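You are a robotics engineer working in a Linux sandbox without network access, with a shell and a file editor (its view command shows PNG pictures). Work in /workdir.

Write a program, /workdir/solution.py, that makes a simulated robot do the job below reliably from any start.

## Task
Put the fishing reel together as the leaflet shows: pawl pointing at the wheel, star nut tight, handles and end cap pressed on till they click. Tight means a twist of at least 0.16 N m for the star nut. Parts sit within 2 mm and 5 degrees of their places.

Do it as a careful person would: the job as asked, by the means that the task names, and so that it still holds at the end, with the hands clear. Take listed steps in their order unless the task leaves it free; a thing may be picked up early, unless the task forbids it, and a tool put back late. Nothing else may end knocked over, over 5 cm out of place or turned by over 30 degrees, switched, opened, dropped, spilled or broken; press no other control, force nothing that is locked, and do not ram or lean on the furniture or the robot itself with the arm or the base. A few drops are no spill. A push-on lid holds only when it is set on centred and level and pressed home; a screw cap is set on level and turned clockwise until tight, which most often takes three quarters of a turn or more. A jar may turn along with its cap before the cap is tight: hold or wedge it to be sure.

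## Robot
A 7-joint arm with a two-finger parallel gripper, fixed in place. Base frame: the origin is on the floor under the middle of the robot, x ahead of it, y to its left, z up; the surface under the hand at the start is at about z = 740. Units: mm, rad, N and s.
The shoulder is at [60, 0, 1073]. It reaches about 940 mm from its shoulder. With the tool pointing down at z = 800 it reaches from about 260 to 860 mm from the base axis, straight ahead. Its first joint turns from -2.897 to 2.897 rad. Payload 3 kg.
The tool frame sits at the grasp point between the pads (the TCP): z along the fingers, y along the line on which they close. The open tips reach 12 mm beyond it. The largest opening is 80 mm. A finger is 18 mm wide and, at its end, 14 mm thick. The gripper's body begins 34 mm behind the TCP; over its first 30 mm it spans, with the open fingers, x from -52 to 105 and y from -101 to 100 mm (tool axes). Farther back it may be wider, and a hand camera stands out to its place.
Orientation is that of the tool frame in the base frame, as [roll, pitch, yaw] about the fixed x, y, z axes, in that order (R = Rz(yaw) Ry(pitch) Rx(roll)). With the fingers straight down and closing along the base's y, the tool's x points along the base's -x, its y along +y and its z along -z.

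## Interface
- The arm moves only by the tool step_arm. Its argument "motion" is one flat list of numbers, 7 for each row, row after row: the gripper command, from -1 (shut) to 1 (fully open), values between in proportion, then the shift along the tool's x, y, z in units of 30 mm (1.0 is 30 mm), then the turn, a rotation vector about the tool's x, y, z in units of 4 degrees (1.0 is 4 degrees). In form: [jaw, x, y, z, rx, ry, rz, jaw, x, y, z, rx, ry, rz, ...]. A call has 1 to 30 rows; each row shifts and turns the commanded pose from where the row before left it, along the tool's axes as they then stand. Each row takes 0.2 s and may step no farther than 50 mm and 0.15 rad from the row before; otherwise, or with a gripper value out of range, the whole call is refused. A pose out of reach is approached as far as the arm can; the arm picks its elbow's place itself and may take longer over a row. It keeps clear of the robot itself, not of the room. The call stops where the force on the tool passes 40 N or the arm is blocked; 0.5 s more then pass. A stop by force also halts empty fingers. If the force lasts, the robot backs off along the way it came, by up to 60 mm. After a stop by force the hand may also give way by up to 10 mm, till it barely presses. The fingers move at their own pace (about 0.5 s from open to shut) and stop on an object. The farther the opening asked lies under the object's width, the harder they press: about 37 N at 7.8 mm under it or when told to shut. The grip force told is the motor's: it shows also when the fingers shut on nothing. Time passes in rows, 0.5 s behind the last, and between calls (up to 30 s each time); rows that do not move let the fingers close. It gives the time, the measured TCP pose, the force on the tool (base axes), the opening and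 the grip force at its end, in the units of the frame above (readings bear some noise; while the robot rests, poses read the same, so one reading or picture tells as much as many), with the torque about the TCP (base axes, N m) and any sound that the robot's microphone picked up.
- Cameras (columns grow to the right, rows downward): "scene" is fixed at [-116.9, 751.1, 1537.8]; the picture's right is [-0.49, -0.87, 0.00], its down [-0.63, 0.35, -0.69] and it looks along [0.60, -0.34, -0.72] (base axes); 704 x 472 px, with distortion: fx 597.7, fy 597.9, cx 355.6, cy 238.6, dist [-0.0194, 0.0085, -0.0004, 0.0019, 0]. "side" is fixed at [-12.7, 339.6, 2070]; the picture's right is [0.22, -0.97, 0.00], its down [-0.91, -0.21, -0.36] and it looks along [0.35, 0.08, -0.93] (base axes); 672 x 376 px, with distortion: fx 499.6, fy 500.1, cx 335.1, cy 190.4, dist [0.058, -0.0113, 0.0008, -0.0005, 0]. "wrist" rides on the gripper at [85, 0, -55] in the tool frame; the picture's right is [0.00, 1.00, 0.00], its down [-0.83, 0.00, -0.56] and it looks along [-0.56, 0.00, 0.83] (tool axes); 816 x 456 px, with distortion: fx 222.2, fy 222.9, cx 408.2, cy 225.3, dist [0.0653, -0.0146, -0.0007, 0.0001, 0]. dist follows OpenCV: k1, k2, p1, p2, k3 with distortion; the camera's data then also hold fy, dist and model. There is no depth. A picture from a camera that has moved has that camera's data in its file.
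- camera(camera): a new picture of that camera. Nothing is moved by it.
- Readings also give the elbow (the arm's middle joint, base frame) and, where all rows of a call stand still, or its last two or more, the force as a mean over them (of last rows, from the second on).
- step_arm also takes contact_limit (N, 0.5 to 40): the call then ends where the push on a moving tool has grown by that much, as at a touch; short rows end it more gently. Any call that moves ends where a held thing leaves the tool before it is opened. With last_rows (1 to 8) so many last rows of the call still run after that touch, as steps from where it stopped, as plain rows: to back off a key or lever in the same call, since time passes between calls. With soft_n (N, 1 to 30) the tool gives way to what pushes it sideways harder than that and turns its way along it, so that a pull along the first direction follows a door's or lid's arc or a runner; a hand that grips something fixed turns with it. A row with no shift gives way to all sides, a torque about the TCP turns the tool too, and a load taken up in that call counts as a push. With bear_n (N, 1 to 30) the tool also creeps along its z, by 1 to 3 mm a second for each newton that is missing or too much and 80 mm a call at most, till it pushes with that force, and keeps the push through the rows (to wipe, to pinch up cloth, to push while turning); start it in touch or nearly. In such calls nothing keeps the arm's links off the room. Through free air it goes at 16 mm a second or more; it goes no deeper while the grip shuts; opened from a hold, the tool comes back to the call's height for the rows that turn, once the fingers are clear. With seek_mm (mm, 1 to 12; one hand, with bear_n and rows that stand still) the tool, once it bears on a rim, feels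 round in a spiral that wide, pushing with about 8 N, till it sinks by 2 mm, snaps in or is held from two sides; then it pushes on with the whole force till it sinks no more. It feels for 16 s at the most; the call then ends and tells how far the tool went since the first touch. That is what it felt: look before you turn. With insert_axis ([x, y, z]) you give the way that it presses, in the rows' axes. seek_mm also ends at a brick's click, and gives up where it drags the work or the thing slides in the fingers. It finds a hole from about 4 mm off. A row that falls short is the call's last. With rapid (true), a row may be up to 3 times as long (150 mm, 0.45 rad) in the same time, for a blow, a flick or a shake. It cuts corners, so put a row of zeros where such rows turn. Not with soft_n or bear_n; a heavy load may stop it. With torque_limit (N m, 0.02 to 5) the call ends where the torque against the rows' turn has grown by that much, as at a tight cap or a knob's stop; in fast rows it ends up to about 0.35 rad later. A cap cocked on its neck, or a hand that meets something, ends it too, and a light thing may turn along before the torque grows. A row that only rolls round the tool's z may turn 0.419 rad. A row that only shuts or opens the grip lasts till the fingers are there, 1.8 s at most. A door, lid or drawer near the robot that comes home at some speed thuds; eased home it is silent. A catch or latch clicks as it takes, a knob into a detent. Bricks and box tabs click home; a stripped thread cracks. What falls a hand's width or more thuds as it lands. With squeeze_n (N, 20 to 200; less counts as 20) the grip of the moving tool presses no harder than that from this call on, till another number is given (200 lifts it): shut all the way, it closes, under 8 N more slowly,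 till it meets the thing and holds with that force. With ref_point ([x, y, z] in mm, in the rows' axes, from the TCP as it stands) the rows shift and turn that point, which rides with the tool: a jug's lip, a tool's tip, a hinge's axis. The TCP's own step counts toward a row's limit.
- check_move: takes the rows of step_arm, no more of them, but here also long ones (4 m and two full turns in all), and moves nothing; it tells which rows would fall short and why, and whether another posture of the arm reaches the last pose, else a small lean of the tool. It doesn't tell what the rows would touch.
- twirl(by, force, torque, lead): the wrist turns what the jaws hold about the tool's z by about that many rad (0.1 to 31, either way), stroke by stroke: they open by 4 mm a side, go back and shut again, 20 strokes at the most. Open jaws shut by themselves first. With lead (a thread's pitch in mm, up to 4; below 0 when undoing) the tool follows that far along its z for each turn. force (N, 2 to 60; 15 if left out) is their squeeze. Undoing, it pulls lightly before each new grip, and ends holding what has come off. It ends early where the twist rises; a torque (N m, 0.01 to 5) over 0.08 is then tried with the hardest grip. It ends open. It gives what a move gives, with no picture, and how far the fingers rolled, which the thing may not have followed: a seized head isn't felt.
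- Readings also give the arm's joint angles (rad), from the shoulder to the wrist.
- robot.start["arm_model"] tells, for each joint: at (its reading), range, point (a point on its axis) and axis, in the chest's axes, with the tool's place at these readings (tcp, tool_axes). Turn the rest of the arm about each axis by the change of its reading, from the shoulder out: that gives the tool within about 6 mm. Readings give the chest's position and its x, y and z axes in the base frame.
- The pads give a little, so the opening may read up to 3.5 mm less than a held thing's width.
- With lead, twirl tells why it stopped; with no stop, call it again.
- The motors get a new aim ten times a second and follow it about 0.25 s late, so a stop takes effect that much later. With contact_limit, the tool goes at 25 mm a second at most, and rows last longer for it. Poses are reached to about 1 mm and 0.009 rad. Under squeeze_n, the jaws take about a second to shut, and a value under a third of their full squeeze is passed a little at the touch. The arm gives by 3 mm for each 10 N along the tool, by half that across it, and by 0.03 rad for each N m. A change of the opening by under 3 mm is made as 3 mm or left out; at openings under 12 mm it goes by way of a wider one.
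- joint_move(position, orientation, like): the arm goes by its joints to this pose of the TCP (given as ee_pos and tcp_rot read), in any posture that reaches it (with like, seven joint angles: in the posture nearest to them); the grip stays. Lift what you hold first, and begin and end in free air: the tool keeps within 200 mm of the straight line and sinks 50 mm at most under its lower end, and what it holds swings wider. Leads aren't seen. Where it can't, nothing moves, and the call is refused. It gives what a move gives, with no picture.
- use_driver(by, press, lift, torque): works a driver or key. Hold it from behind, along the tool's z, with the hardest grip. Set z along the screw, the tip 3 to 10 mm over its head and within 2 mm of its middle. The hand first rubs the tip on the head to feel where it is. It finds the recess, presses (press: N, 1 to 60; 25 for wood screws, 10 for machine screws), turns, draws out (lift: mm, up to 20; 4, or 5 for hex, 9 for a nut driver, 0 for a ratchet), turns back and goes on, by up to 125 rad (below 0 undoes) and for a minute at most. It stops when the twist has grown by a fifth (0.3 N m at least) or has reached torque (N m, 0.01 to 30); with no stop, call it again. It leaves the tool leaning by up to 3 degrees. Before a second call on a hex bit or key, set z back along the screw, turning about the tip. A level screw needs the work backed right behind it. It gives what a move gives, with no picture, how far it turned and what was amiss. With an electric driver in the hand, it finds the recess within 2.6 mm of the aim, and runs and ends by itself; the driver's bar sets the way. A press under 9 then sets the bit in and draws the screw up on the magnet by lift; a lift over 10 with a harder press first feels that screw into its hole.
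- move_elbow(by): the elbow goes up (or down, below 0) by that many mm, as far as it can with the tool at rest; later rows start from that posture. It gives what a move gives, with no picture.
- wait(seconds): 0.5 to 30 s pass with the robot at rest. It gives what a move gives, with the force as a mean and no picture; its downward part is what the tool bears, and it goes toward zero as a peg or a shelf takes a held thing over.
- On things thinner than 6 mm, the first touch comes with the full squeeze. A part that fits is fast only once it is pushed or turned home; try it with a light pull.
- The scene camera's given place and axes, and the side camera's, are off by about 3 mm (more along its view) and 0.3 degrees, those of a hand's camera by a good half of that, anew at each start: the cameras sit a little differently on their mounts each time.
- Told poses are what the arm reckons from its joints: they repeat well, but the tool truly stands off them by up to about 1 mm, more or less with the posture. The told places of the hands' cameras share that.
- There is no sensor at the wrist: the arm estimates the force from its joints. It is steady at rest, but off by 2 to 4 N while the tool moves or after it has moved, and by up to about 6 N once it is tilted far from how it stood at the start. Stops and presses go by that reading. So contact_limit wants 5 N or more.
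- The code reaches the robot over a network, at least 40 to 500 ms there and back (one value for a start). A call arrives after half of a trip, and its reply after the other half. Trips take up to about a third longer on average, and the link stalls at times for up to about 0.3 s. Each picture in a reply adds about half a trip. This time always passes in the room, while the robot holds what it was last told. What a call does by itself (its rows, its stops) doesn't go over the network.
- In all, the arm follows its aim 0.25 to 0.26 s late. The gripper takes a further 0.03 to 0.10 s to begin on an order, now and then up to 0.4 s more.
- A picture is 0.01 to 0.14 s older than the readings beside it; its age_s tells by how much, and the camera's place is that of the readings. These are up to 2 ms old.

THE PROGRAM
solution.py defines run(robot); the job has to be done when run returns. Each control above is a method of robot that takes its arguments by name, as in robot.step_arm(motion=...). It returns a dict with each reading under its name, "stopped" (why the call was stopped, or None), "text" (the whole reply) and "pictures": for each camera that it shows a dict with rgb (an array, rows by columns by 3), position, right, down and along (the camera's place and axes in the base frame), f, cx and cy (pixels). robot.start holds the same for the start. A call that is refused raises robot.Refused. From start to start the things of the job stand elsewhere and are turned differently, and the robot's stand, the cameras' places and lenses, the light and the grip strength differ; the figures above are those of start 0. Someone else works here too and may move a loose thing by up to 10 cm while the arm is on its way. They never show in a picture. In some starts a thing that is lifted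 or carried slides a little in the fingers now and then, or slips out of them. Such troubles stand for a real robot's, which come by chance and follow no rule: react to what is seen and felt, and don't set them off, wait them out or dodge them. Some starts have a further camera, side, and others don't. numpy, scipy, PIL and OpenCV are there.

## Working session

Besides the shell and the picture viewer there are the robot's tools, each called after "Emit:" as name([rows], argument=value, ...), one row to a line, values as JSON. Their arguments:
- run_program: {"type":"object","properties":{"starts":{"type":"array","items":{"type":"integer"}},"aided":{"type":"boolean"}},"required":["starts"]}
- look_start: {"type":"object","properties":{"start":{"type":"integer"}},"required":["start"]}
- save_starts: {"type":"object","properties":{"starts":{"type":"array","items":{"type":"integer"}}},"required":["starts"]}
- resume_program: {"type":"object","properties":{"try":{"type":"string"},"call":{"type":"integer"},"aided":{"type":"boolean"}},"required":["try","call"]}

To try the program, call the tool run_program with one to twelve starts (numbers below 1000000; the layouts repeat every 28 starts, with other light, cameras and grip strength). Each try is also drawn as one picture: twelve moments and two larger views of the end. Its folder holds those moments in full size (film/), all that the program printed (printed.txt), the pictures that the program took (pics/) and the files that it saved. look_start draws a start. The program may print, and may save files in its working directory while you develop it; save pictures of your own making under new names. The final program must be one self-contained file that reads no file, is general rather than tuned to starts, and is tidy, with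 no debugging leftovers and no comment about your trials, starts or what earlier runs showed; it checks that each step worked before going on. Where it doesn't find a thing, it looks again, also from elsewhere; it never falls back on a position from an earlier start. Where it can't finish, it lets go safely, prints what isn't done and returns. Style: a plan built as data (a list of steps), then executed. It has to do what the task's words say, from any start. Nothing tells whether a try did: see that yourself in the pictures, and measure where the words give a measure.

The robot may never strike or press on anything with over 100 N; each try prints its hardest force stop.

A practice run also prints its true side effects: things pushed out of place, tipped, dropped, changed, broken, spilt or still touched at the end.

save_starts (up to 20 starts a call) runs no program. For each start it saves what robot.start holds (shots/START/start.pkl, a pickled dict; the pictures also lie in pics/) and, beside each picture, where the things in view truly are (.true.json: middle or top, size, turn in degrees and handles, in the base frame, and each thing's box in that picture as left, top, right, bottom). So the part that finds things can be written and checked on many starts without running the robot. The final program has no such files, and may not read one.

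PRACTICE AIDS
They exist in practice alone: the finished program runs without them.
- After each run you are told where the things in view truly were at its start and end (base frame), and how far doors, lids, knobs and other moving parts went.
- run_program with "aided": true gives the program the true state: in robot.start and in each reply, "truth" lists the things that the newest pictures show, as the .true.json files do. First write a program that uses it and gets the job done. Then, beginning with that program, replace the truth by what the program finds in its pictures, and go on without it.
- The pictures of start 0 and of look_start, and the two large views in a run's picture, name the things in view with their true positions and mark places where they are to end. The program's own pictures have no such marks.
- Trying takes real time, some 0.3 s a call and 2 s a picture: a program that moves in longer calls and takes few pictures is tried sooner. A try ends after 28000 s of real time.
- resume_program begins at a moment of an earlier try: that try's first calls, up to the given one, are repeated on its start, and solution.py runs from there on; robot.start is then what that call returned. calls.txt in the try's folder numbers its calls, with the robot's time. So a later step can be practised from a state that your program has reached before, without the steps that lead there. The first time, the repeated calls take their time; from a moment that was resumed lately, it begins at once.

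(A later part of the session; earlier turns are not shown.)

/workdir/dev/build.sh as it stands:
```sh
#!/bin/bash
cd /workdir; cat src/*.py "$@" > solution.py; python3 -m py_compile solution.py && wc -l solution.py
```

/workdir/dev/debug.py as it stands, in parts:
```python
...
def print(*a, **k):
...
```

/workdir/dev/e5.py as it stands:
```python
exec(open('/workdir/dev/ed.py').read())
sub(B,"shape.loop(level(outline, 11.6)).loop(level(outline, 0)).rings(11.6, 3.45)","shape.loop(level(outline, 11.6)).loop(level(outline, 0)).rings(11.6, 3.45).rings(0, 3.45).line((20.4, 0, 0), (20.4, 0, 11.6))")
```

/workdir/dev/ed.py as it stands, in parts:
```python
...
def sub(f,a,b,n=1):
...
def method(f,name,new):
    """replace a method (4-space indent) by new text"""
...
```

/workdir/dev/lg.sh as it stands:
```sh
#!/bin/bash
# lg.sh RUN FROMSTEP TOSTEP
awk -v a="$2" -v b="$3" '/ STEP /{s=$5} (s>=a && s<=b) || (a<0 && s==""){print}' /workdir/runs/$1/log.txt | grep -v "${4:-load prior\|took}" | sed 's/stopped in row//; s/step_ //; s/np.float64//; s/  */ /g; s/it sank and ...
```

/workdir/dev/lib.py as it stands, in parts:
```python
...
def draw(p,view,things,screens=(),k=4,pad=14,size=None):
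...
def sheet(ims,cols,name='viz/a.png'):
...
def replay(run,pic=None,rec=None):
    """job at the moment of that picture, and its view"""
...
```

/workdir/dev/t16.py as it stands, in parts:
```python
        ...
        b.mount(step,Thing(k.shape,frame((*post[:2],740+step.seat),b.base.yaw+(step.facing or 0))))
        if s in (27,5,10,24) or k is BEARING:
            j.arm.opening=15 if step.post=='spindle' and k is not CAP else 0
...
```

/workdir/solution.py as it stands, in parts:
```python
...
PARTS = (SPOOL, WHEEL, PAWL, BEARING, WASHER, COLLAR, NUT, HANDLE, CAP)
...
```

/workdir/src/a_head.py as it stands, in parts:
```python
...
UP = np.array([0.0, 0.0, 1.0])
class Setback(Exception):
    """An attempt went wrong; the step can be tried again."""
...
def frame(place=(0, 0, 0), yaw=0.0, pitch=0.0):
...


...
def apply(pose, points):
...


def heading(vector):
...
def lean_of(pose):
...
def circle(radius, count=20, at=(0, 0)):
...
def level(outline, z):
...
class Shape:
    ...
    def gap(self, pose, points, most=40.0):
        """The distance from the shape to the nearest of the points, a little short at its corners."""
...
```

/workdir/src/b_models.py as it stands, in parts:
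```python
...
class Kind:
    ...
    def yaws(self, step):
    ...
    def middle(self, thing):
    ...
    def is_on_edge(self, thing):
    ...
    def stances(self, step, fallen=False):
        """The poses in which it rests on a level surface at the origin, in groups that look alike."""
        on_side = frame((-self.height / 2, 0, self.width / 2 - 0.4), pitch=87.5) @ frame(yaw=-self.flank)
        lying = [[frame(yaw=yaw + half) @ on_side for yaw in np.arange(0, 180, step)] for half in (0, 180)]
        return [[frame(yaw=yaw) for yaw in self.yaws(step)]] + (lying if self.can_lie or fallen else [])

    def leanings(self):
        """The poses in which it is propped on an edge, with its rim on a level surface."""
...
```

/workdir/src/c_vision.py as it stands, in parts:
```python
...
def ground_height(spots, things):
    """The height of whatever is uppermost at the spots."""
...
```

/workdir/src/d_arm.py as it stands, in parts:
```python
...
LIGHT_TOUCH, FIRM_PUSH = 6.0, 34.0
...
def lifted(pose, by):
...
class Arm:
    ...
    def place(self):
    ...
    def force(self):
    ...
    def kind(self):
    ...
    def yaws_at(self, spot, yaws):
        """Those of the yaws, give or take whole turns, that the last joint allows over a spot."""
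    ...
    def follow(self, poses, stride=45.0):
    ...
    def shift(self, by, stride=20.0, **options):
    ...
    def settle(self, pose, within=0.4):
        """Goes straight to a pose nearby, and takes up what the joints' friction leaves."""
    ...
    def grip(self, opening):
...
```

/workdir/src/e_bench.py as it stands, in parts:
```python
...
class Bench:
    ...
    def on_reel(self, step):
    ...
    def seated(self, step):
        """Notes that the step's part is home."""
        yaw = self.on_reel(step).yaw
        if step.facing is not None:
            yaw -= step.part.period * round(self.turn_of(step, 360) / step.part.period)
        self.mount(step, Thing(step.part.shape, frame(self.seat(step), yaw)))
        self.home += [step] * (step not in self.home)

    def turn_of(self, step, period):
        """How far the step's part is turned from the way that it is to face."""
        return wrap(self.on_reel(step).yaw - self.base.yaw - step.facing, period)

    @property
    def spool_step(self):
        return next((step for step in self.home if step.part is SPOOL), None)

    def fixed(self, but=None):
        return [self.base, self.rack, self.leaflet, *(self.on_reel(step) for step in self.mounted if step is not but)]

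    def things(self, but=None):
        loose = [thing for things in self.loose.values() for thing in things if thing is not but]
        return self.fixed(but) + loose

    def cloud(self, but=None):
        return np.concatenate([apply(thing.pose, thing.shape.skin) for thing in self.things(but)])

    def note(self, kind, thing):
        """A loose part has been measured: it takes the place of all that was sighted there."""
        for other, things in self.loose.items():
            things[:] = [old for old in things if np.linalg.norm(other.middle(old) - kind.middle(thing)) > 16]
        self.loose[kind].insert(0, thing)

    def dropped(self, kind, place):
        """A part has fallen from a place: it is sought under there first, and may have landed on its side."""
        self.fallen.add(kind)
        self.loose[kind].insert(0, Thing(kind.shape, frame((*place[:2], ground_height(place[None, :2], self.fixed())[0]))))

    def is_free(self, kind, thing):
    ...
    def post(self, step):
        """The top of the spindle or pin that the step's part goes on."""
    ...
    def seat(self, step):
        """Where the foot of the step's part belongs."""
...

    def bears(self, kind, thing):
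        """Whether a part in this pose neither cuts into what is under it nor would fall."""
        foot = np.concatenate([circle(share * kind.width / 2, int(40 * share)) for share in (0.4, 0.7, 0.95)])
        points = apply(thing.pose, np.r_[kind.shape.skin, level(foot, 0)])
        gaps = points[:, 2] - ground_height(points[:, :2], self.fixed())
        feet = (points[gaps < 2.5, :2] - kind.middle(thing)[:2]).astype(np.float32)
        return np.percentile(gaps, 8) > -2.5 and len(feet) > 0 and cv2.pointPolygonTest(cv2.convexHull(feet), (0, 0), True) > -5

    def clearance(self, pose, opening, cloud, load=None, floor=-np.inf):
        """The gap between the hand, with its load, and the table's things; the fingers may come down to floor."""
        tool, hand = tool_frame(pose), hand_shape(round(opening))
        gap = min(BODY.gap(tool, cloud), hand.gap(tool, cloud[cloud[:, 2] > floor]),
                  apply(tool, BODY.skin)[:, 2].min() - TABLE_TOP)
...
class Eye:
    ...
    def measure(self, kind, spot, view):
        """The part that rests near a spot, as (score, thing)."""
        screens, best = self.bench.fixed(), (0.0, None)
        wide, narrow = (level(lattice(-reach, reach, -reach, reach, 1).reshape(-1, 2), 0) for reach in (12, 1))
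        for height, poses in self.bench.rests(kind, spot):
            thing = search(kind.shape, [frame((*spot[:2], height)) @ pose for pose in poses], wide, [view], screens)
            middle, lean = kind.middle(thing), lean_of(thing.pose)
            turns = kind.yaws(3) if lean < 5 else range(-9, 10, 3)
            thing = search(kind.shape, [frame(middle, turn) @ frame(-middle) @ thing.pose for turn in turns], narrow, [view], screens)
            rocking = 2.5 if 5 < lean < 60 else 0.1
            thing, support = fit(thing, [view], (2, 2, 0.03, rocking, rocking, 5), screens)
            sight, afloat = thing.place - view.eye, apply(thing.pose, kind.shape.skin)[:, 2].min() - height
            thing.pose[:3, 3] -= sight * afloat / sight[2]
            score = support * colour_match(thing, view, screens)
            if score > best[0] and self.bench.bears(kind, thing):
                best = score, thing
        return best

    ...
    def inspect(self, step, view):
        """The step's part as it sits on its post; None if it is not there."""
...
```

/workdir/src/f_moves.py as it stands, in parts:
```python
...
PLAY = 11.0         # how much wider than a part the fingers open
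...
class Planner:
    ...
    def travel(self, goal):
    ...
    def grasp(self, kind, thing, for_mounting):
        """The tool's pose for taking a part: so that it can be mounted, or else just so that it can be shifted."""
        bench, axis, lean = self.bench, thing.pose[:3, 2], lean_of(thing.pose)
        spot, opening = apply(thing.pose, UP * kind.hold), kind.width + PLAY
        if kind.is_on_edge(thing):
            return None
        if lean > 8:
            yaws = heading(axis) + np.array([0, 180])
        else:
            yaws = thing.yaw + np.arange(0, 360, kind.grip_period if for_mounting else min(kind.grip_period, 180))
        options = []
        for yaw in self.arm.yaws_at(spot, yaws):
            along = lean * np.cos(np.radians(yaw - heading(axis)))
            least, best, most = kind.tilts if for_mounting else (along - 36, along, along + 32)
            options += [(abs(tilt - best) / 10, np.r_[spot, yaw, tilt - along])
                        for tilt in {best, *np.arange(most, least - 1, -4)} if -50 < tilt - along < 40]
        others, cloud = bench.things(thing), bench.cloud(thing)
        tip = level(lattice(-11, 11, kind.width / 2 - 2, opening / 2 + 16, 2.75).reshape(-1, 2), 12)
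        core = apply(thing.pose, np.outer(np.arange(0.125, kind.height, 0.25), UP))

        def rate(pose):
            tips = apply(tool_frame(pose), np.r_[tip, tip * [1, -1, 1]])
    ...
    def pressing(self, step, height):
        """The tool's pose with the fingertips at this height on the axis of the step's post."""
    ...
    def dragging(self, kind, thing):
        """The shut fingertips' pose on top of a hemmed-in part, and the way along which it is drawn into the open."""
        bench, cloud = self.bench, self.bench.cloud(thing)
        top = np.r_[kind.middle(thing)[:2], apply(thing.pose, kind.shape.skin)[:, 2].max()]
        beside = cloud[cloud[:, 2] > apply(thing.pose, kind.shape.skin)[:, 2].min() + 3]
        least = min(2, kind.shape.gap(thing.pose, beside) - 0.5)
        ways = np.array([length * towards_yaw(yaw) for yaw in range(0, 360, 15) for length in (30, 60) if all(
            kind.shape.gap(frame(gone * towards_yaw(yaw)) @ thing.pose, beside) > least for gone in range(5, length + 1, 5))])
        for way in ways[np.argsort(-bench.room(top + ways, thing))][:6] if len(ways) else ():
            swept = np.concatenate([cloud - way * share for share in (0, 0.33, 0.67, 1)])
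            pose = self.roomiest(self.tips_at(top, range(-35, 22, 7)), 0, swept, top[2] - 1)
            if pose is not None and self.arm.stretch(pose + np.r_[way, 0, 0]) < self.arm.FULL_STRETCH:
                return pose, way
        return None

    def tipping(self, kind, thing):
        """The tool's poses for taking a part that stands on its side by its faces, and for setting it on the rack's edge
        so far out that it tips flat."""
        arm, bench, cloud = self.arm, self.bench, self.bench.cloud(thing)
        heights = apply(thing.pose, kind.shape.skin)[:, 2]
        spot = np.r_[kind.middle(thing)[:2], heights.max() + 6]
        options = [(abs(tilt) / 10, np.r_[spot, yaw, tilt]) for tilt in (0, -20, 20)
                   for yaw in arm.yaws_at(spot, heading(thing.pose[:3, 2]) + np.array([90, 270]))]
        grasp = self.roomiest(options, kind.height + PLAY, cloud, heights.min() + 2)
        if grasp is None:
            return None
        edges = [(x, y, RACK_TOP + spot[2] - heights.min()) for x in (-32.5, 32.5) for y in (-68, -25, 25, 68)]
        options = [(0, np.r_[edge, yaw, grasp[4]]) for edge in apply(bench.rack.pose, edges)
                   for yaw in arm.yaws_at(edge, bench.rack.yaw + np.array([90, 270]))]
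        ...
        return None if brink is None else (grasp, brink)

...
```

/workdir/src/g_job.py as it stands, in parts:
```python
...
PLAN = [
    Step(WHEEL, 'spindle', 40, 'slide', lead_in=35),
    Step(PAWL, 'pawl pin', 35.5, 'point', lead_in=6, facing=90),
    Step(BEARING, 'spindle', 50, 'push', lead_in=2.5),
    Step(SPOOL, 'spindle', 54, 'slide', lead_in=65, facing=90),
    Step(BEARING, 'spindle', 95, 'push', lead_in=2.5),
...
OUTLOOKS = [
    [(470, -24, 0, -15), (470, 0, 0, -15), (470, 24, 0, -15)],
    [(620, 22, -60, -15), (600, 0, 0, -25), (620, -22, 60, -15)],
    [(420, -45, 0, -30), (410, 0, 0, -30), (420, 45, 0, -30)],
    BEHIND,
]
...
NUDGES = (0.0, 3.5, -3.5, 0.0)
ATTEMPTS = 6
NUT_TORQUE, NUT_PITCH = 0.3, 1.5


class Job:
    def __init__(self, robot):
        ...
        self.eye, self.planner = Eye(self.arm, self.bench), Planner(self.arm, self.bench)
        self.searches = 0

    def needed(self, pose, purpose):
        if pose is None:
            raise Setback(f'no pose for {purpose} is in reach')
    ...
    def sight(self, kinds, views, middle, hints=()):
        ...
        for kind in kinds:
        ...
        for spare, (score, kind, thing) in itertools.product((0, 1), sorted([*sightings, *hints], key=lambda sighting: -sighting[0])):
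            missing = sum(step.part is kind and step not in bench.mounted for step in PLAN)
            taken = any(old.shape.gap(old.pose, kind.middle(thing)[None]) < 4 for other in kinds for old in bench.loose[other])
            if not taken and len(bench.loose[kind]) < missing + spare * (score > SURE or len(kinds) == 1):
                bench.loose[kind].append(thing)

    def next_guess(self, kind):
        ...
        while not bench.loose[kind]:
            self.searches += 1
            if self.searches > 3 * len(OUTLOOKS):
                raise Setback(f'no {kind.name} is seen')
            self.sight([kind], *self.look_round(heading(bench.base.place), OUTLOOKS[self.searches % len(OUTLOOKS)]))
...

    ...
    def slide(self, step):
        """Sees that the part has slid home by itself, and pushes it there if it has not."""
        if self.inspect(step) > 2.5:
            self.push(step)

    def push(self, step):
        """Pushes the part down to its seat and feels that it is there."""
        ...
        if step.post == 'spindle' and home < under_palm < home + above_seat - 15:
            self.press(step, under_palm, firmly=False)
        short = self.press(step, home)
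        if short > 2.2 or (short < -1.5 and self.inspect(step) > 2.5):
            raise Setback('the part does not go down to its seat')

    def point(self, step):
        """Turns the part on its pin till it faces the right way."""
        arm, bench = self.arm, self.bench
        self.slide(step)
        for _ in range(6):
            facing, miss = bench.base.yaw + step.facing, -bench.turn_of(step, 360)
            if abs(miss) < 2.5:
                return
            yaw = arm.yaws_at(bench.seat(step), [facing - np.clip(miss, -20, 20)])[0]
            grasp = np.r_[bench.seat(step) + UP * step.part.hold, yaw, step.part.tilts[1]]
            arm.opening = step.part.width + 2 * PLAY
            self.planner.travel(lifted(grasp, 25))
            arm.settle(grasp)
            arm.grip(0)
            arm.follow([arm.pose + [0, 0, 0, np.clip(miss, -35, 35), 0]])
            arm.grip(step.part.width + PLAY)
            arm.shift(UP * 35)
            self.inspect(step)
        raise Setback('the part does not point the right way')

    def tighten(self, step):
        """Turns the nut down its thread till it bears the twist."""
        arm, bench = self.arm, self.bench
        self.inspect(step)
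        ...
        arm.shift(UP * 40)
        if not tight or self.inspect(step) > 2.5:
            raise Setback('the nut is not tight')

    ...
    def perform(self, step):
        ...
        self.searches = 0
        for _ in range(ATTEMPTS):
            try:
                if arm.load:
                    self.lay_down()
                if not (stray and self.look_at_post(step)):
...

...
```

```bash
cd /workdir && export OMP_NUM_THREADS=1; cat > /tmp/e.py <<'E'
exec(open('/workdir/dev/ed.py').read())
# --- sightings
method(E,'note','''
    def note(self, kind, thing):
        """A loose part has been measured: it takes the place of all that was sighted there, but for what it lies on."""
        for other, things in self.loose.items():
            things[:] = [old for old in things if old.heights[1] < thing.heights[0] + 2 or (
                np.linalg.norm(other.middle(old) - kind.middle(thing)) > 16 and old.shape.gap(old.pose, kind.middle(thing)[None]) > 0)]
        self.loose[kind].insert(0, thing)

    def missing(self, kind):
        return sum(step.part is kind and step not in self.mounted for step in PLAN)
''')
sub(E,"""        self.home += [step] * (step not in self.home)
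""","""        self.home += [step] * (step not in self.home)
        if not self.missing(step.part):
            self.loose[step.part] = []
""")
sub(A,"""    @property
    def yaw(self):
        return heading(self.pose[:3, 0])
""","""    @property
    def yaw(self):
        return heading(self.pose[:3, 0])

    @property
    def heights(self):
        \"\"\"Of its lowest and its highest point.\"\"\"
        heights = apply(self.pose, self.shape.skin)[:, 2]
        return heights.min(), heights.max()
""")
sub(G,"""            missing = sum(step.part is kind and step not in bench.mounted for step in PLAN)
""","")
sub(G,"len(bench.loose[kind]) < missing + spare","len(bench.loose[kind]) < bench.missing(kind) + spare")
# --- supports
method(E,'rests','''
    def supports(self, kind):
        """What a part may rest on: the fixed things, or after a fall also the other parts, if they are where they seem."""
        return [self.fixed(), self.things()] if kind in self.fallen else [self.fixed()]

    def rests(self, kind, spot):
        """The ways in which a part near a spot may rest, as (height of the ground, poses that look alike)."""
        spots = spot[:2] + np.r_[circle(5, 6), circle(11, 12), circle(17, 18)]
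        heights = np.unique(np.round([ground_height(spots, things) for things in self.supports(kind)], 1))
        heights = heights[np.diff(heights, append=np.inf) > 0.6][:6]
        propped = [(height, kind.leanings()) for height in heights[:-1] if kind.width > 2 * kind.height]
        return [(height, poses) for height in heights for poses in kind.stances(15, kind in self.fallen)] + propped
''')
method(E,'bears','''
    def bears(self, kind, thing):
        """Whether a part in this pose neither cuts into what is under it nor would fall."""
        foot = np.concatenate([circle(share * kind.width / 2, int(40 * share)) for share in (0.4, 0.7, 0.95)])
        points = apply(thing.pose, np.r_[kind.shape.skin, level(foot, 0)])

        def rests_on(things):
            gaps = points[:, 2] - ground_height(points[:, :2], things)
            feet = (points[gaps < 2.5, :2] - kind.middle(thing)[:2]).astype(np.float32)
            return np.percentile(gaps, 8) > -2.5 and len(feet) > 0 and cv2.pointPolygonTest(cv2.convexHull(feet), (0, 0), True) > -5
        return any(map(rests_on, self.supports(kind)))
''')
sub(E,"sight, afloat = thing.place - view.eye, apply(thing.pose, kind.shape.skin)[:, 2].min() - height","sight, afloat = thing.place - view.eye, thing.heights[0] - height")
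sub(E,"turns = kind.yaws(3) if lean < 5 else range(-9, 10, 3)","turns = range(-9, 10, 3) if 5 < lean < 175 else kind.yaws(3)")
sub(F,"""        top = np.r_[kind.middle(thing)[:2], apply(thing.pose, kind.shape.skin)[:, 2].max()]
        beside = cloud[cloud[:, 2] > apply(thing.pose, kind.shape.skin)[:, 2].min() + 3]""","""        top = np.r_[kind.middle(thing)[:2], thing.heights[1]]
        beside = cloud[cloud[:, 2] > thing.heights[0] + 3]""")
sub(F,"""        heights = apply(thing.pose, kind.shape.skin)[:, 2]
        spot = np.r_[kind.middle(thing)[:2], heights.max() + 6]""","""        bottom, top = thing.heights
        spot = np.r_[kind.middle(thing)[:2], top + 6]""")
sub(F,"heights.min() + 2)","bottom + 2)"); sub(F,"RACK_TOP + spot[2] - heights.min())","RACK_TOP + spot[2] - bottom)")
# --- on its head
sub(B,"""        return [[frame(yaw=yaw) for yaw in self.yaws(step)]] + (lying if self.can_lie or fallen else [])""",
"""        on_head = [[frame(UP * self.height, pitch=180)]] if self.can_lie and fallen else []
        return [[frame(yaw=yaw) for yaw in self.yaws(step)]] + (lying if self.can_lie or fallen else []) + on_head""")
sub(F,"""        if kind.is_on_edge(thing):
            return None
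        if lean > 8:
""","""        on_head = lean > 172
        if kind.is_on_edge(thing) or (on_head and for_mounting):
            return None
        if lean > 8 and not on_head:
""")
sub(F,"(along - 36, along, along + 32)","(along - 44, along + 28 * on_head, along + 32)")
# --- thresholds
sub(G,"ATTEMPTS = 6\n","ATTEMPTS = 6\nSEAT_DOUBT = 3.5    # how far above its seat a part that is home may be seen or felt\n")
method(G,'press','''
    def press(self, step, height, beyond=3.0):
        """Pushes the part's top down to a height with the fingertips, and on till it snaps or bears a firm push,
        but no farther than so much beyond. Gives how far above that height they stopped."""
        arm, bench = self.arm, self.bench
        pose = self.needed(self.planner.pressing(step, height), f'pressing the {step}')
        above = lifted(pose, max(bench.post(step)[2], bench.on_reel(step).place[2] + step.part.height) + 7 - height)
        self.planner.travel(above)
        arm.settle(above, within=0.6)
        rest = arm.force[2]
        arm.shift(pose[:3] - arm.place, stride=3, contact_limit=FIRM_PUSH - 7)
        for _ in range(80):
            enough = FIRM_PUSH if arm.place[2] > pose[2] + 0.5 else FIRM_PUSH - 6
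            if arm.snapped or arm.force[2] - rest > enough or arm.place[2] < pose[2] - beyond or not arm.shift(-2 * UP):
                break
        short = arm.place[2] - pose[2]
        arm.shift((above[2] - arm.place[2] + 30) * UP)
        return short
''')
sub(G,"self.press(step, under_palm, firmly=False)","self.press(step, under_palm, beyond=-13)")
sub(G,"""        if self.inspect(step) > 2.5:
            self.push(step)""","""        if self.inspect(step) > SEAT_DOUBT:
            self.push(step)""")
sub(G,"if short > 2.2 or (short < -1.5 and self.inspect(step) > 2.5):","if short > SEAT_DOUBT or (short < -2 and self.inspect(step) > SEAT_DOUBT):")
sub(G,"if not tight or self.inspect(step) > 2.5:","if not tight or self.inspect(step) > SEAT_DOUBT:")
method(G,'point','''
    def point(self, step):
        """Turns the part on its pin till it faces the right way. What one turn falls short by is added to the next."""
        arm, bench, lost = self.arm, self.bench, 0.0
        self.slide(step)
        for good_enough in (2.5, 2.5, 2.5, 3, 3.5, 4, 4):
            facing, miss = bench.base.yaw + step.facing, -bench.turn_of(step, 360)
            if abs(miss) < good_enough:
                return
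            yaw = arm.yaws_at(bench.seat(step), [facing - np.clip(miss, -20, 20)])[0]
            grasp = np.r_[bench.seat(step) + UP * step.part.hold, yaw, step.part.tilts[1]]
            arm.opening = step.part.width + 2 * PLAY
            self.planner.travel(lifted(grasp, 25))
            arm.settle(grasp)
            arm.grip(0)
            arm.follow([arm.pose + [0, 0, 0, np.clip(miss + lost, -35, 35), 0]])
            arm.grip(step.part.width + PLAY)
            arm.shift(UP * 35)
            self.inspect(step)
            if abs(miss) < 15:
                lost = np.clip(lost - bench.turn_of(step, 360), -8, 8)
        raise Setback('the part does not point the right way')
''')
# searches: each attempt may look round again
sub(G,"""            self.searches += 1
            if self.searches > 3 * len(OUTLOOKS):
""","""            self.searches += 1
            if self.searches % (2 * len(OUTLOOKS) + 1) == 0:
""")
E
python3 /tmp/e.py; W=150 dev/lg.sh 034_start58 1 1 | grep -v "measure\|plan grasp\|base \[" | head -40;  W=150 dev/lg.sh 034_start64 8 8 | head -20; W=150 dev/lg.sh 034_start69 2 2 | head -24
```

```text
 54 p15 91s STEP 1 pawl on the pawl pin
 64 p16 103s plan parking [575. 250. 759.8 -60. -0. ] 
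 67 p16 115s [575. 250.7 759.4] F [1.7 0.7 1.3] w 12.7 14: TOUCH 
 67 p16 115s release [ -41.7 -194.6 -45.9]
 84 p18 137s plan mounting [617.2 444.5 795. 134.9 28. ] 
 86 p19 140s load [0.51, 0.54] [ 8.6 0.7 16.3] [613.2 448.7 815.7] lean 0 ERR [-0.8 -0.3 1.7] tilt 0 dyaw 3.2 yaw 86
 89 p19 146s [615.9 444.2 796.1] F [-0.3 0. 2.4] w 13.5 3: TOUCH 
 90 p20 146s load [0.59, 0.53] [ 8.4 0.9 16. ] [610.9 448.4 784.1] lean 0 ERR [-1.1 -0.6 2.1] tilt 0 dyaw 1.4 yaw 86
 90 p20 146s release [-0.5 -0.3 -7.5]
 93 p21 149s inspect 0.72 2.1 [611. 448.7 783.6] lean 0 ERR [-1. -0.3 1.6] tilt 0 dyaw -0.1 yaw 86
100 p22 157s inspect 0.72 1.8 [611. 448.9 783.4] lean 1 ERR [-1. -0.1 1.4] tilt 0 dyaw -0.3 yaw 86
108 p23 167s inspect 0.71 1.4 [610.8 448.9 783. ] lean 1 ERR [-1.2 -0.1 1. ] tilt 0 dyaw -0.2 yaw 87
116 p24 177s inspect 0.74 1.6 [610.9 449.1 783.1] lean 0 ERR [-1.1 0.1 1.1] tilt 0 dyaw -0.1 yaw 87
128 p25 190s inspect 0.72 1.8 [610.8 449.1 783.4] lean 1 ERR [-1.2 0.1 1.4] tilt 0 dyaw 0.2 yaw 86
140 p26 204s inspect 0.66 1.6 [610.9 449.3 783.1] lean 0 ERR [-1.1 0.3 1.1] tilt 0 dyaw 0.8 yaw 86
147 p27 212s inspect 0.72 1.6 [610.8 449.2 783.1] lean 0 ERR [-1.2 0.2 1.1] tilt 0 dyaw -0.5 yaw 86
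147 p27 212s PRINT pawl on the pawl pin: the part does not point the right way
148 p27 212s plan viewing [615. 444.4 861.5 120. 0. ] 
150 p28 216s inspect 0.78 0.2 [611.4 449.5 781.8] lean 1 ERR [-0.6 0.5 -0.2] tilt 0 dyaw 0.6 yaw 86
151 p29 216s inspect 0.77 0.4 [611.4 449.5 782. ] lean 0 ERR [-0.6 0.5 -0. ] tilt 0 dyaw 0.1 yaw 86
162 p30 230s inspect 0.68 1.9 [610.7 448.9 783.4] lean 1 ERR [-1.3 -0.1 1.4] tilt 0 dyaw 0.6 yaw 86
171 p31 241s inspect 0.7 1.9 [610.6 448.9 783.4] lean 0 ERR [-1.4 -0.1 1.4] tilt 0 dyaw -0.7 yaw 86
179 p32 252s inspect 0.62 1.7 [610.7 449.1 783.2] lean 1 ERR [-1.3 0.1 1.2] tilt 0 dyaw 0.1 yaw 87
186 p33 261s inspect 0.69 1.9 [610.3 448.7 783.4] lean 0 ERR [-0.7 -0.3 1.4] tilt 0 dyaw -0.5 yaw 91
241 p40 556s STEP 8 handle on the right pin
241 p40 556s plan grasp None (True,)
242 p40 556s plan grasp [616. 282. 753.5 59.8 0. ] (False,)
244 p41 561s measure handle 0.8 [618.1 287.1 751.4] lean 88 ERR [ 0.1 -0.9 0.4] tilt 88 dyaw -0
244 p41 561s plan grasp None (True,)
245 p41 561s plan grasp [614.5 281. 753.5 59.6 0. ] (False,)
249 p41 569s [614.7 280.6 752. ] F [-1.3 0.4 2.6] w 33.0 5: TOUCH 
252 p41 571s plan parking [600. 225. 752.3 0. 2.2] 
257 p41 582s [599.7 225.2 752.4] F [0.2 0.1 2.9] w 21.8 14: TOUCH 
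257 p41 582s release [ -3.3 -209.1 -88.4]
260 p41 584s plan grasp [600. 225.2 757.6 179.9 -35.1] (True,)
262 p42 591s measure handle 0.79 [608.5 231. 751.4] lean 87 ERR [0.5 0. 0.4] tilt 86 dyaw -81
263 p42 591s plan grasp [601.5 230.9 757.5 181.4 -32.5] (True,)
267 p42 600s [600.9 230.9 755. ] F [ 3.6 -0.1 3. ] w 32.6 6: TOUCH 
270 p42 602s plan mounting [626.9 431.3 847.3 110. 54.7] 
271 p42 606s [616.8 345.2 886.6] F [ 0.4 -1.3 0. ] w 0.0 14: the held thing left the tool ['heard: thud'] 
271 p42 606s PRINT handle on the right pin: the handle slipped out of the fingers
272 p42 606s plan viewing [625.8 434.3 886.5 120. 0. ] 
274 p43 609s base [587.9 473. 740. ] 45.1 [89.0] [90]
274 p43 609s inspect 0.13 None None
 64 p15 98s STEP 2 bearing on the spindle
 65 p15 98s plan grasp [691.2 240. 769.6 45. 0. ] (True,)
 67 p16 104s measure bearing 0.92 [689. 238.1 759. ] lean 0 ERR [-1. -1.9 0. ] tilt 0
 68 p16 104s plan grasp [689. 238.1 769. 45. -0. ] (True,)
 74 p16 112s plan mounting [650.3 -30.6 849. 0. -0.1] 
 75 p16 115s [671.2 121.8 916.7] F [-0.2 1.4 1.6] w 0.0 8: the held thing left the tool ['heard: thud'] 
 75 p16 115s PRINT bearing on the spindle: the bearing slipped out of the fingers
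 76 p16 115s plan viewing [650.4 -30.6 926. 0. 0. ] 
 78 p17 117s base [650.2 -30.8 740. ] -0.3 [] []
 78 p17 117s inspect 0.12 None None
 79 p17 117s plan grasp [671.3 121.8 761.5 75. 0. ] (True,)
 81 p18 123s measure bearing 0.01 [661.2 129.9 760.7] lean 88 ERR [-28.8 -9.1 -6.3] tilt 0 dyaw 80
 81 p18 123s measure bearing 0.7 [694. 147.6 760.7] lean 88 ERR [-1. 10.6 1.7] tilt 0 dyaw 139
 81 p18 123s measure bearing 0.01 [661.8 173.2 760.7] lean 88 ERR [-28.2 34.2 -6.3] tilt 0 dyaw 80
 81 p18 123s plan grasp None (True,)
 81 p18 123s plan grasp None (False,)
 83 p18 123s plan tipping (array([694. , 147.6, 779.8, -24.3, 0. ]), array([656.7, 255.9, 779.8, 89.7, 0. ])) 
 90 p18 140s PRINT bearing on the spindle: the fingers did not close on the bearing
 90 p18 140s plan grasp None (True,)
 90 p18 140s plan grasp None (False,)
 91 p18 140s plan viewing [694. 147.6 805.7 0. 0. ] 
 93 p19 143s measure bearing 0.68 [693.1 136.4 768.2] lean 87 ERR [ 3.1 -1.6 1.2] tilt 0 dyaw 69
 93 p19 143s plan grasp None (True,)
 93 p19 143s plan grasp None (False,)
```

```bash
cd /workdir && export OMP_NUM_THREADS=1; cat > /tmp/e.py <<'E'
exec(open('/workdir/dev/ed.py').read())
sub(G,"if self.searches % (2 * len(OUTLOOKS) + 1) == 0:","if self.searches > 2 * len(OUTLOOKS):")
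sub(G,"""        self.searches = 0
        for _ in range(ATTEMPTS):
            try:
""","""        for _ in range(ATTEMPTS):
            self.searches = 0
            try:
""")
E
python3 /tmp/e.py; W=150 dev/lg.sh 034_start64 8 8 | sed -n 21,32p; cd dev; cat t23.py
```

```text
275 p43 609s plan grasp [625.9 337.9 762.5 120. 30. ] (True,)
277 p44 613s measure handle 0.0 [624.4 338.5 751.4] lean 87 ERR [130.4 3.5 0.4] tilt 88 dyaw 103
277 p44 613s measure handle 0.65 [495.5 334.7 751.4] lean 88 ERR [ 1.5 -0.3 0.4] tilt 88 dyaw 95
277 p44 613s measure handle 0.04 [605.8 410.1 838.2] lean 0 ERR [111.8 75.1 87.2] tilt 88
278 p44 613s plan grasp [490.8 329.5 757.1 227.9 -25.5] (True,)
280 p45 621s measure handle 0.69 [493.4 335. 751.4] lean 87 ERR [-0.6 -0. 0.4] tilt 88 dyaw 93
281 p45 621s plan grasp [488.5 330. 757.1 225.7 -25.5] (True,)
286 p45 630s [487.9 329.9 754.8] F [2.6 1.2 3.6] w 32.6 6: TOUCH 
289 p45 633s plan mounting [626.7 431.2 847.1 110. 61.9] 
290 p45 635s [491.7 332.5 885.8] F [ 1.1 -0.1 0.8] w 0.0 5: the held thing left the tool 
290 p45 635s PRINT handle on the right pin: the handle slipped out of the fingers
291 p45 635s plan viewing [625.6 434.1 886.5 120. 0. ] 
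from lib import *
ims=[]
for a in sys.argv[1:]:
    run,pic=a.split(':'); j,v=replay(run,int(pic)); b=j.bench
    ims.append(draw(v.p,v,[j.arm.held],[],size=380,pad=30)); p=j.arm.load.place
    j.eye.measure_load(v); print(a,p,j.arm.load.place,j.arm.pose)
    ims.append(draw(v.p,v,[j.arm.held],[],size=380,pad=30))
sheet(ims,4)
```

```bash
cd /workdir && export OMP_NUM_THREADS=1; W=150 dev/lg.sh 034_start64 8 8 | grep "measure.*tilt 1[0-9][0-9]" | head -4; cd dev; cat > t38.py <<'E'
from lib import *
ims=[]
for a in sys.argv[1:]:
    run,pic,name,*xy=a.split(':'); j,v=replay(run,int(pic)); b=j.bench; k=[k for k in PARTS if name in k.name][0]
    T=[t for t in j.r['truth'] if name in t['name']]; T.sort(key=lambda t:np.hypot(*(t['centre']-j.arm.place)[:2])); t=T[0]
    t0=time.time(); s,th=j.eye.measure(k,np.array(t['centre'])+[3,-3,0],v)
    print(a,round(s,2),k.middle(th),round(lean_of(th.pose)),[(t['centre'],t['tilt']) for t in T],[x.place for x in b.loose[k]],round(time.time()-t0,1))
    b.note(k,th); print('   ',[x.place for x in b.loose[k]],j.planner.grasp(k,th,True),j.planner.grasp(k,th,False))
    ims.append(draw(v.p,v,[th],size=300))
sheet(ims,min(4,len(ims)))
E
python3 t38.py 034_start69:18:bearing 034_start69:19:bearing
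```

```text
296 p47 647s measure handle 0.0 [519.8 340.2 755.5] lean 0 ERR [ 57.8 -19.8 -0.5] tilt 180
296 p47 647s measure handle 0.42 [463.3 366.4 751.4] lean 88 ERR [ 1.3 6.4 -4.6] tilt 180 dyaw 44
034_start69:18:bearing 0.9 [688.54 135.75 766.91] 0 [([690.0, 139.0, 767.0], 0), ([695.0, 137.0, 759.0], 0)] [array([690.87, 141.58, 755.16])] 2.9
    [array([688.54, 135.75, 762.91]), array([690.87, 141.58, 755.16])] [688.54 135.76 776.91  15.    -0.01] [688.54 135.76 776.91  15.     0.  ]
034_start69:19:bearing 0.69 [693.08 136.35 768.16] 87 [([696.0, 139.0, 759.0], 0), ([690.0, 138.0, 767.0], 0)] [] 1.6
    [array([697.04, 135.79, 767.99])] None None
```

```bash
cd /workdir/dev && export OMP_NUM_THREADS=1; python3 t38.py 034_start64:47:handle 034_start64:48:handle 034_start69:18:bearing
```

```text
034_start64:47:handle 0.53 [461.94 359.46 755.5 ] 180 [([462.0, 360.0, 756.0], 180), ([431.0, 307.0, 751.0], 88)] [array([430.03, 322.  , 750.25]), array([661.92, 856.96, 750.79])] 0.4
    [array([461.94, 359.45, 771.  ]), array([430.03, 322.  , 750.25]), array([661.92, 856.96, 750.79])] None [461.94 359.46 757.26  45.01  28.  ]
034_start64:48:handle 0.8 [431.72 306.64 751.38] 88 [([431.0, 307.0, 751.0], 88), ([462.0, 360.0, 756.0], 180)] [array([661.92, 856.96, 750.79])] 0.4
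    [array([429.41, 321.95, 750.72]), array([661.92, 856.96, 750.79])] None [432.75 299.72 753.5   98.54   0.  ]
034_start69:18:bearing 0.9 [688.54 135.75 766.91] 0 [([690.0, 139.0, 767.0], 0), ([695.0, 137.0, 759.0], 0)] [array([690.87, 141.58, 755.16])] 2.9
    [array([688.54, 135.75, 762.91]), array([690.87, 141.58, 755.16])] [688.54 135.76 776.91  15.    -0.01] [688.54 135.76 776.91  15.     0.  ]
```

View /workdir/viz/a.png

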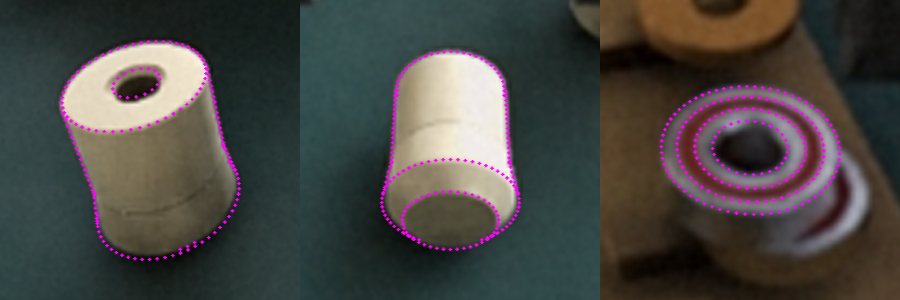

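```bash
cd /workdir && export OMP_NUM_THREADS=1; (timeout 560 python3 dev/t16.py 'range(0,14)' > /tmp/a.txt 2>&1 &  timeout 560 python3 dev/t16.py 'range(14,27)' > /tmp/b.txt 2>&1; wait); cat /tmp/a.txt /tmp/b.txt | grep -v "^    press\| on the " | cut -c1-220; dev/build.sh dev/debug.py
```

```text
Traceback (most recent call last):
  File "/workdir/dev/t16.py", line 40, in <module>
    hold(j,k,th,g); m=j.planner.mounting(step)
                      ~~~~~~~~~~~~~~~~~~^^^^^^
  File "<string>", line 1171, in mounting
  File "<string>", line 860, in seat
  File "<string>", line 855, in post
  File "<string>", line 796, in on_reel
AttributeError: 'NoneType' object has no attribute 'part'
Traceback (most recent call last):
  File "/workdir/dev/t16.py", line 40, in <module>
    hold(j,k,th,g); m=j.planner.mounting(step)
                      ~~~~~~~~~~~~~~~~~~^^^^^^
  File "<string>", line 1171, in mounting
  File "<string>", line 860, in seat
  File "<string>", line 855, in post
  File "<string>", line 796, in on_reel
AttributeError: 'NoneType' object has no attribute 'part'
1784 solution.py
```

```bash
cd /workdir && export OMP_NUM_THREADS=1; sed -i 's/^        if s in (27,5,10,24) or k is BEARING:/        b.home.append(step)\n&/' dev/t16.py; (timeout 560 python3 dev/t16.py 'range(0,14)' > /tmp/a.txt 2>&1 &  timeout 560 python3 dev/t16.py 'range(14,27)' > /tmp/b.txt 2>&1; wait); cat /tmp/a.txt /tmp/b.txt | grep -v "^    press\| on the " | cut -c1-200
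```

```text
0  (4s)
1  (5s)
2 paw RESTAGE t26 g11 s580|was t-2 g40 s696 (5s)
3 paw RESTAGE t28 g18 s446|han RESTAGE t-35 g18 s485 (7s)
4 nut t20 g22 s695 (4s)
5 han RESTAGE t-35 g18 s490 (6s)
6 was t23 g13 s688|han RESTAGE t-35 g18 s443 (5s)
7  (5s)
8 han t-26 g2 s640 (4s)
9  (5s)
10 paw RESTAGE t28 g12 s583|bea t28 g22 s684|bea t8 g11 s692 (6s)
11  (6s)
12 was t-23 g27 s689|col DRAG [124.  77.] view True None RESTAGE FAIL [124.  77.] (11s)
13  (5s)
14  (6s)
15 spo RESTAGE t0 g40 s502|han t-26 g27 s695 (6s)
16 paw DRAG [-111.   51.] view True (array([40.,  0.]), array([-60.,   0.,   0.])) RESTAGE t28 g13 s435|bea t22 g12 s684 (6s)
17 col t0 g5 s392|han RESTAGE t-35 g18 s642|han RESTAGE t-35 g18 s441 (9s)
18  (5s)
19 paw RESTAGE t28 g13 s485 (5s)
20 col t20 g12 s692 (4s)
21 bea t28 g22 s684|bea t8 g11 s692 (4s)
22 han RESTAGE t-35 g18 s452 (5s)
23 whe DRAG [ 92. 106.] view True (array([0., 0.]), array([16., 58.,  0.])) t8 g14 s649 (8s)
24  (6s)
25 paw RESTAGE t30 g14 s403|han RESTAGE t-35 g18 s438 (7s)
26 was RESTAGE t-19 g34 s587|han RESTAGE t-35 g17 s571 (7s)
```

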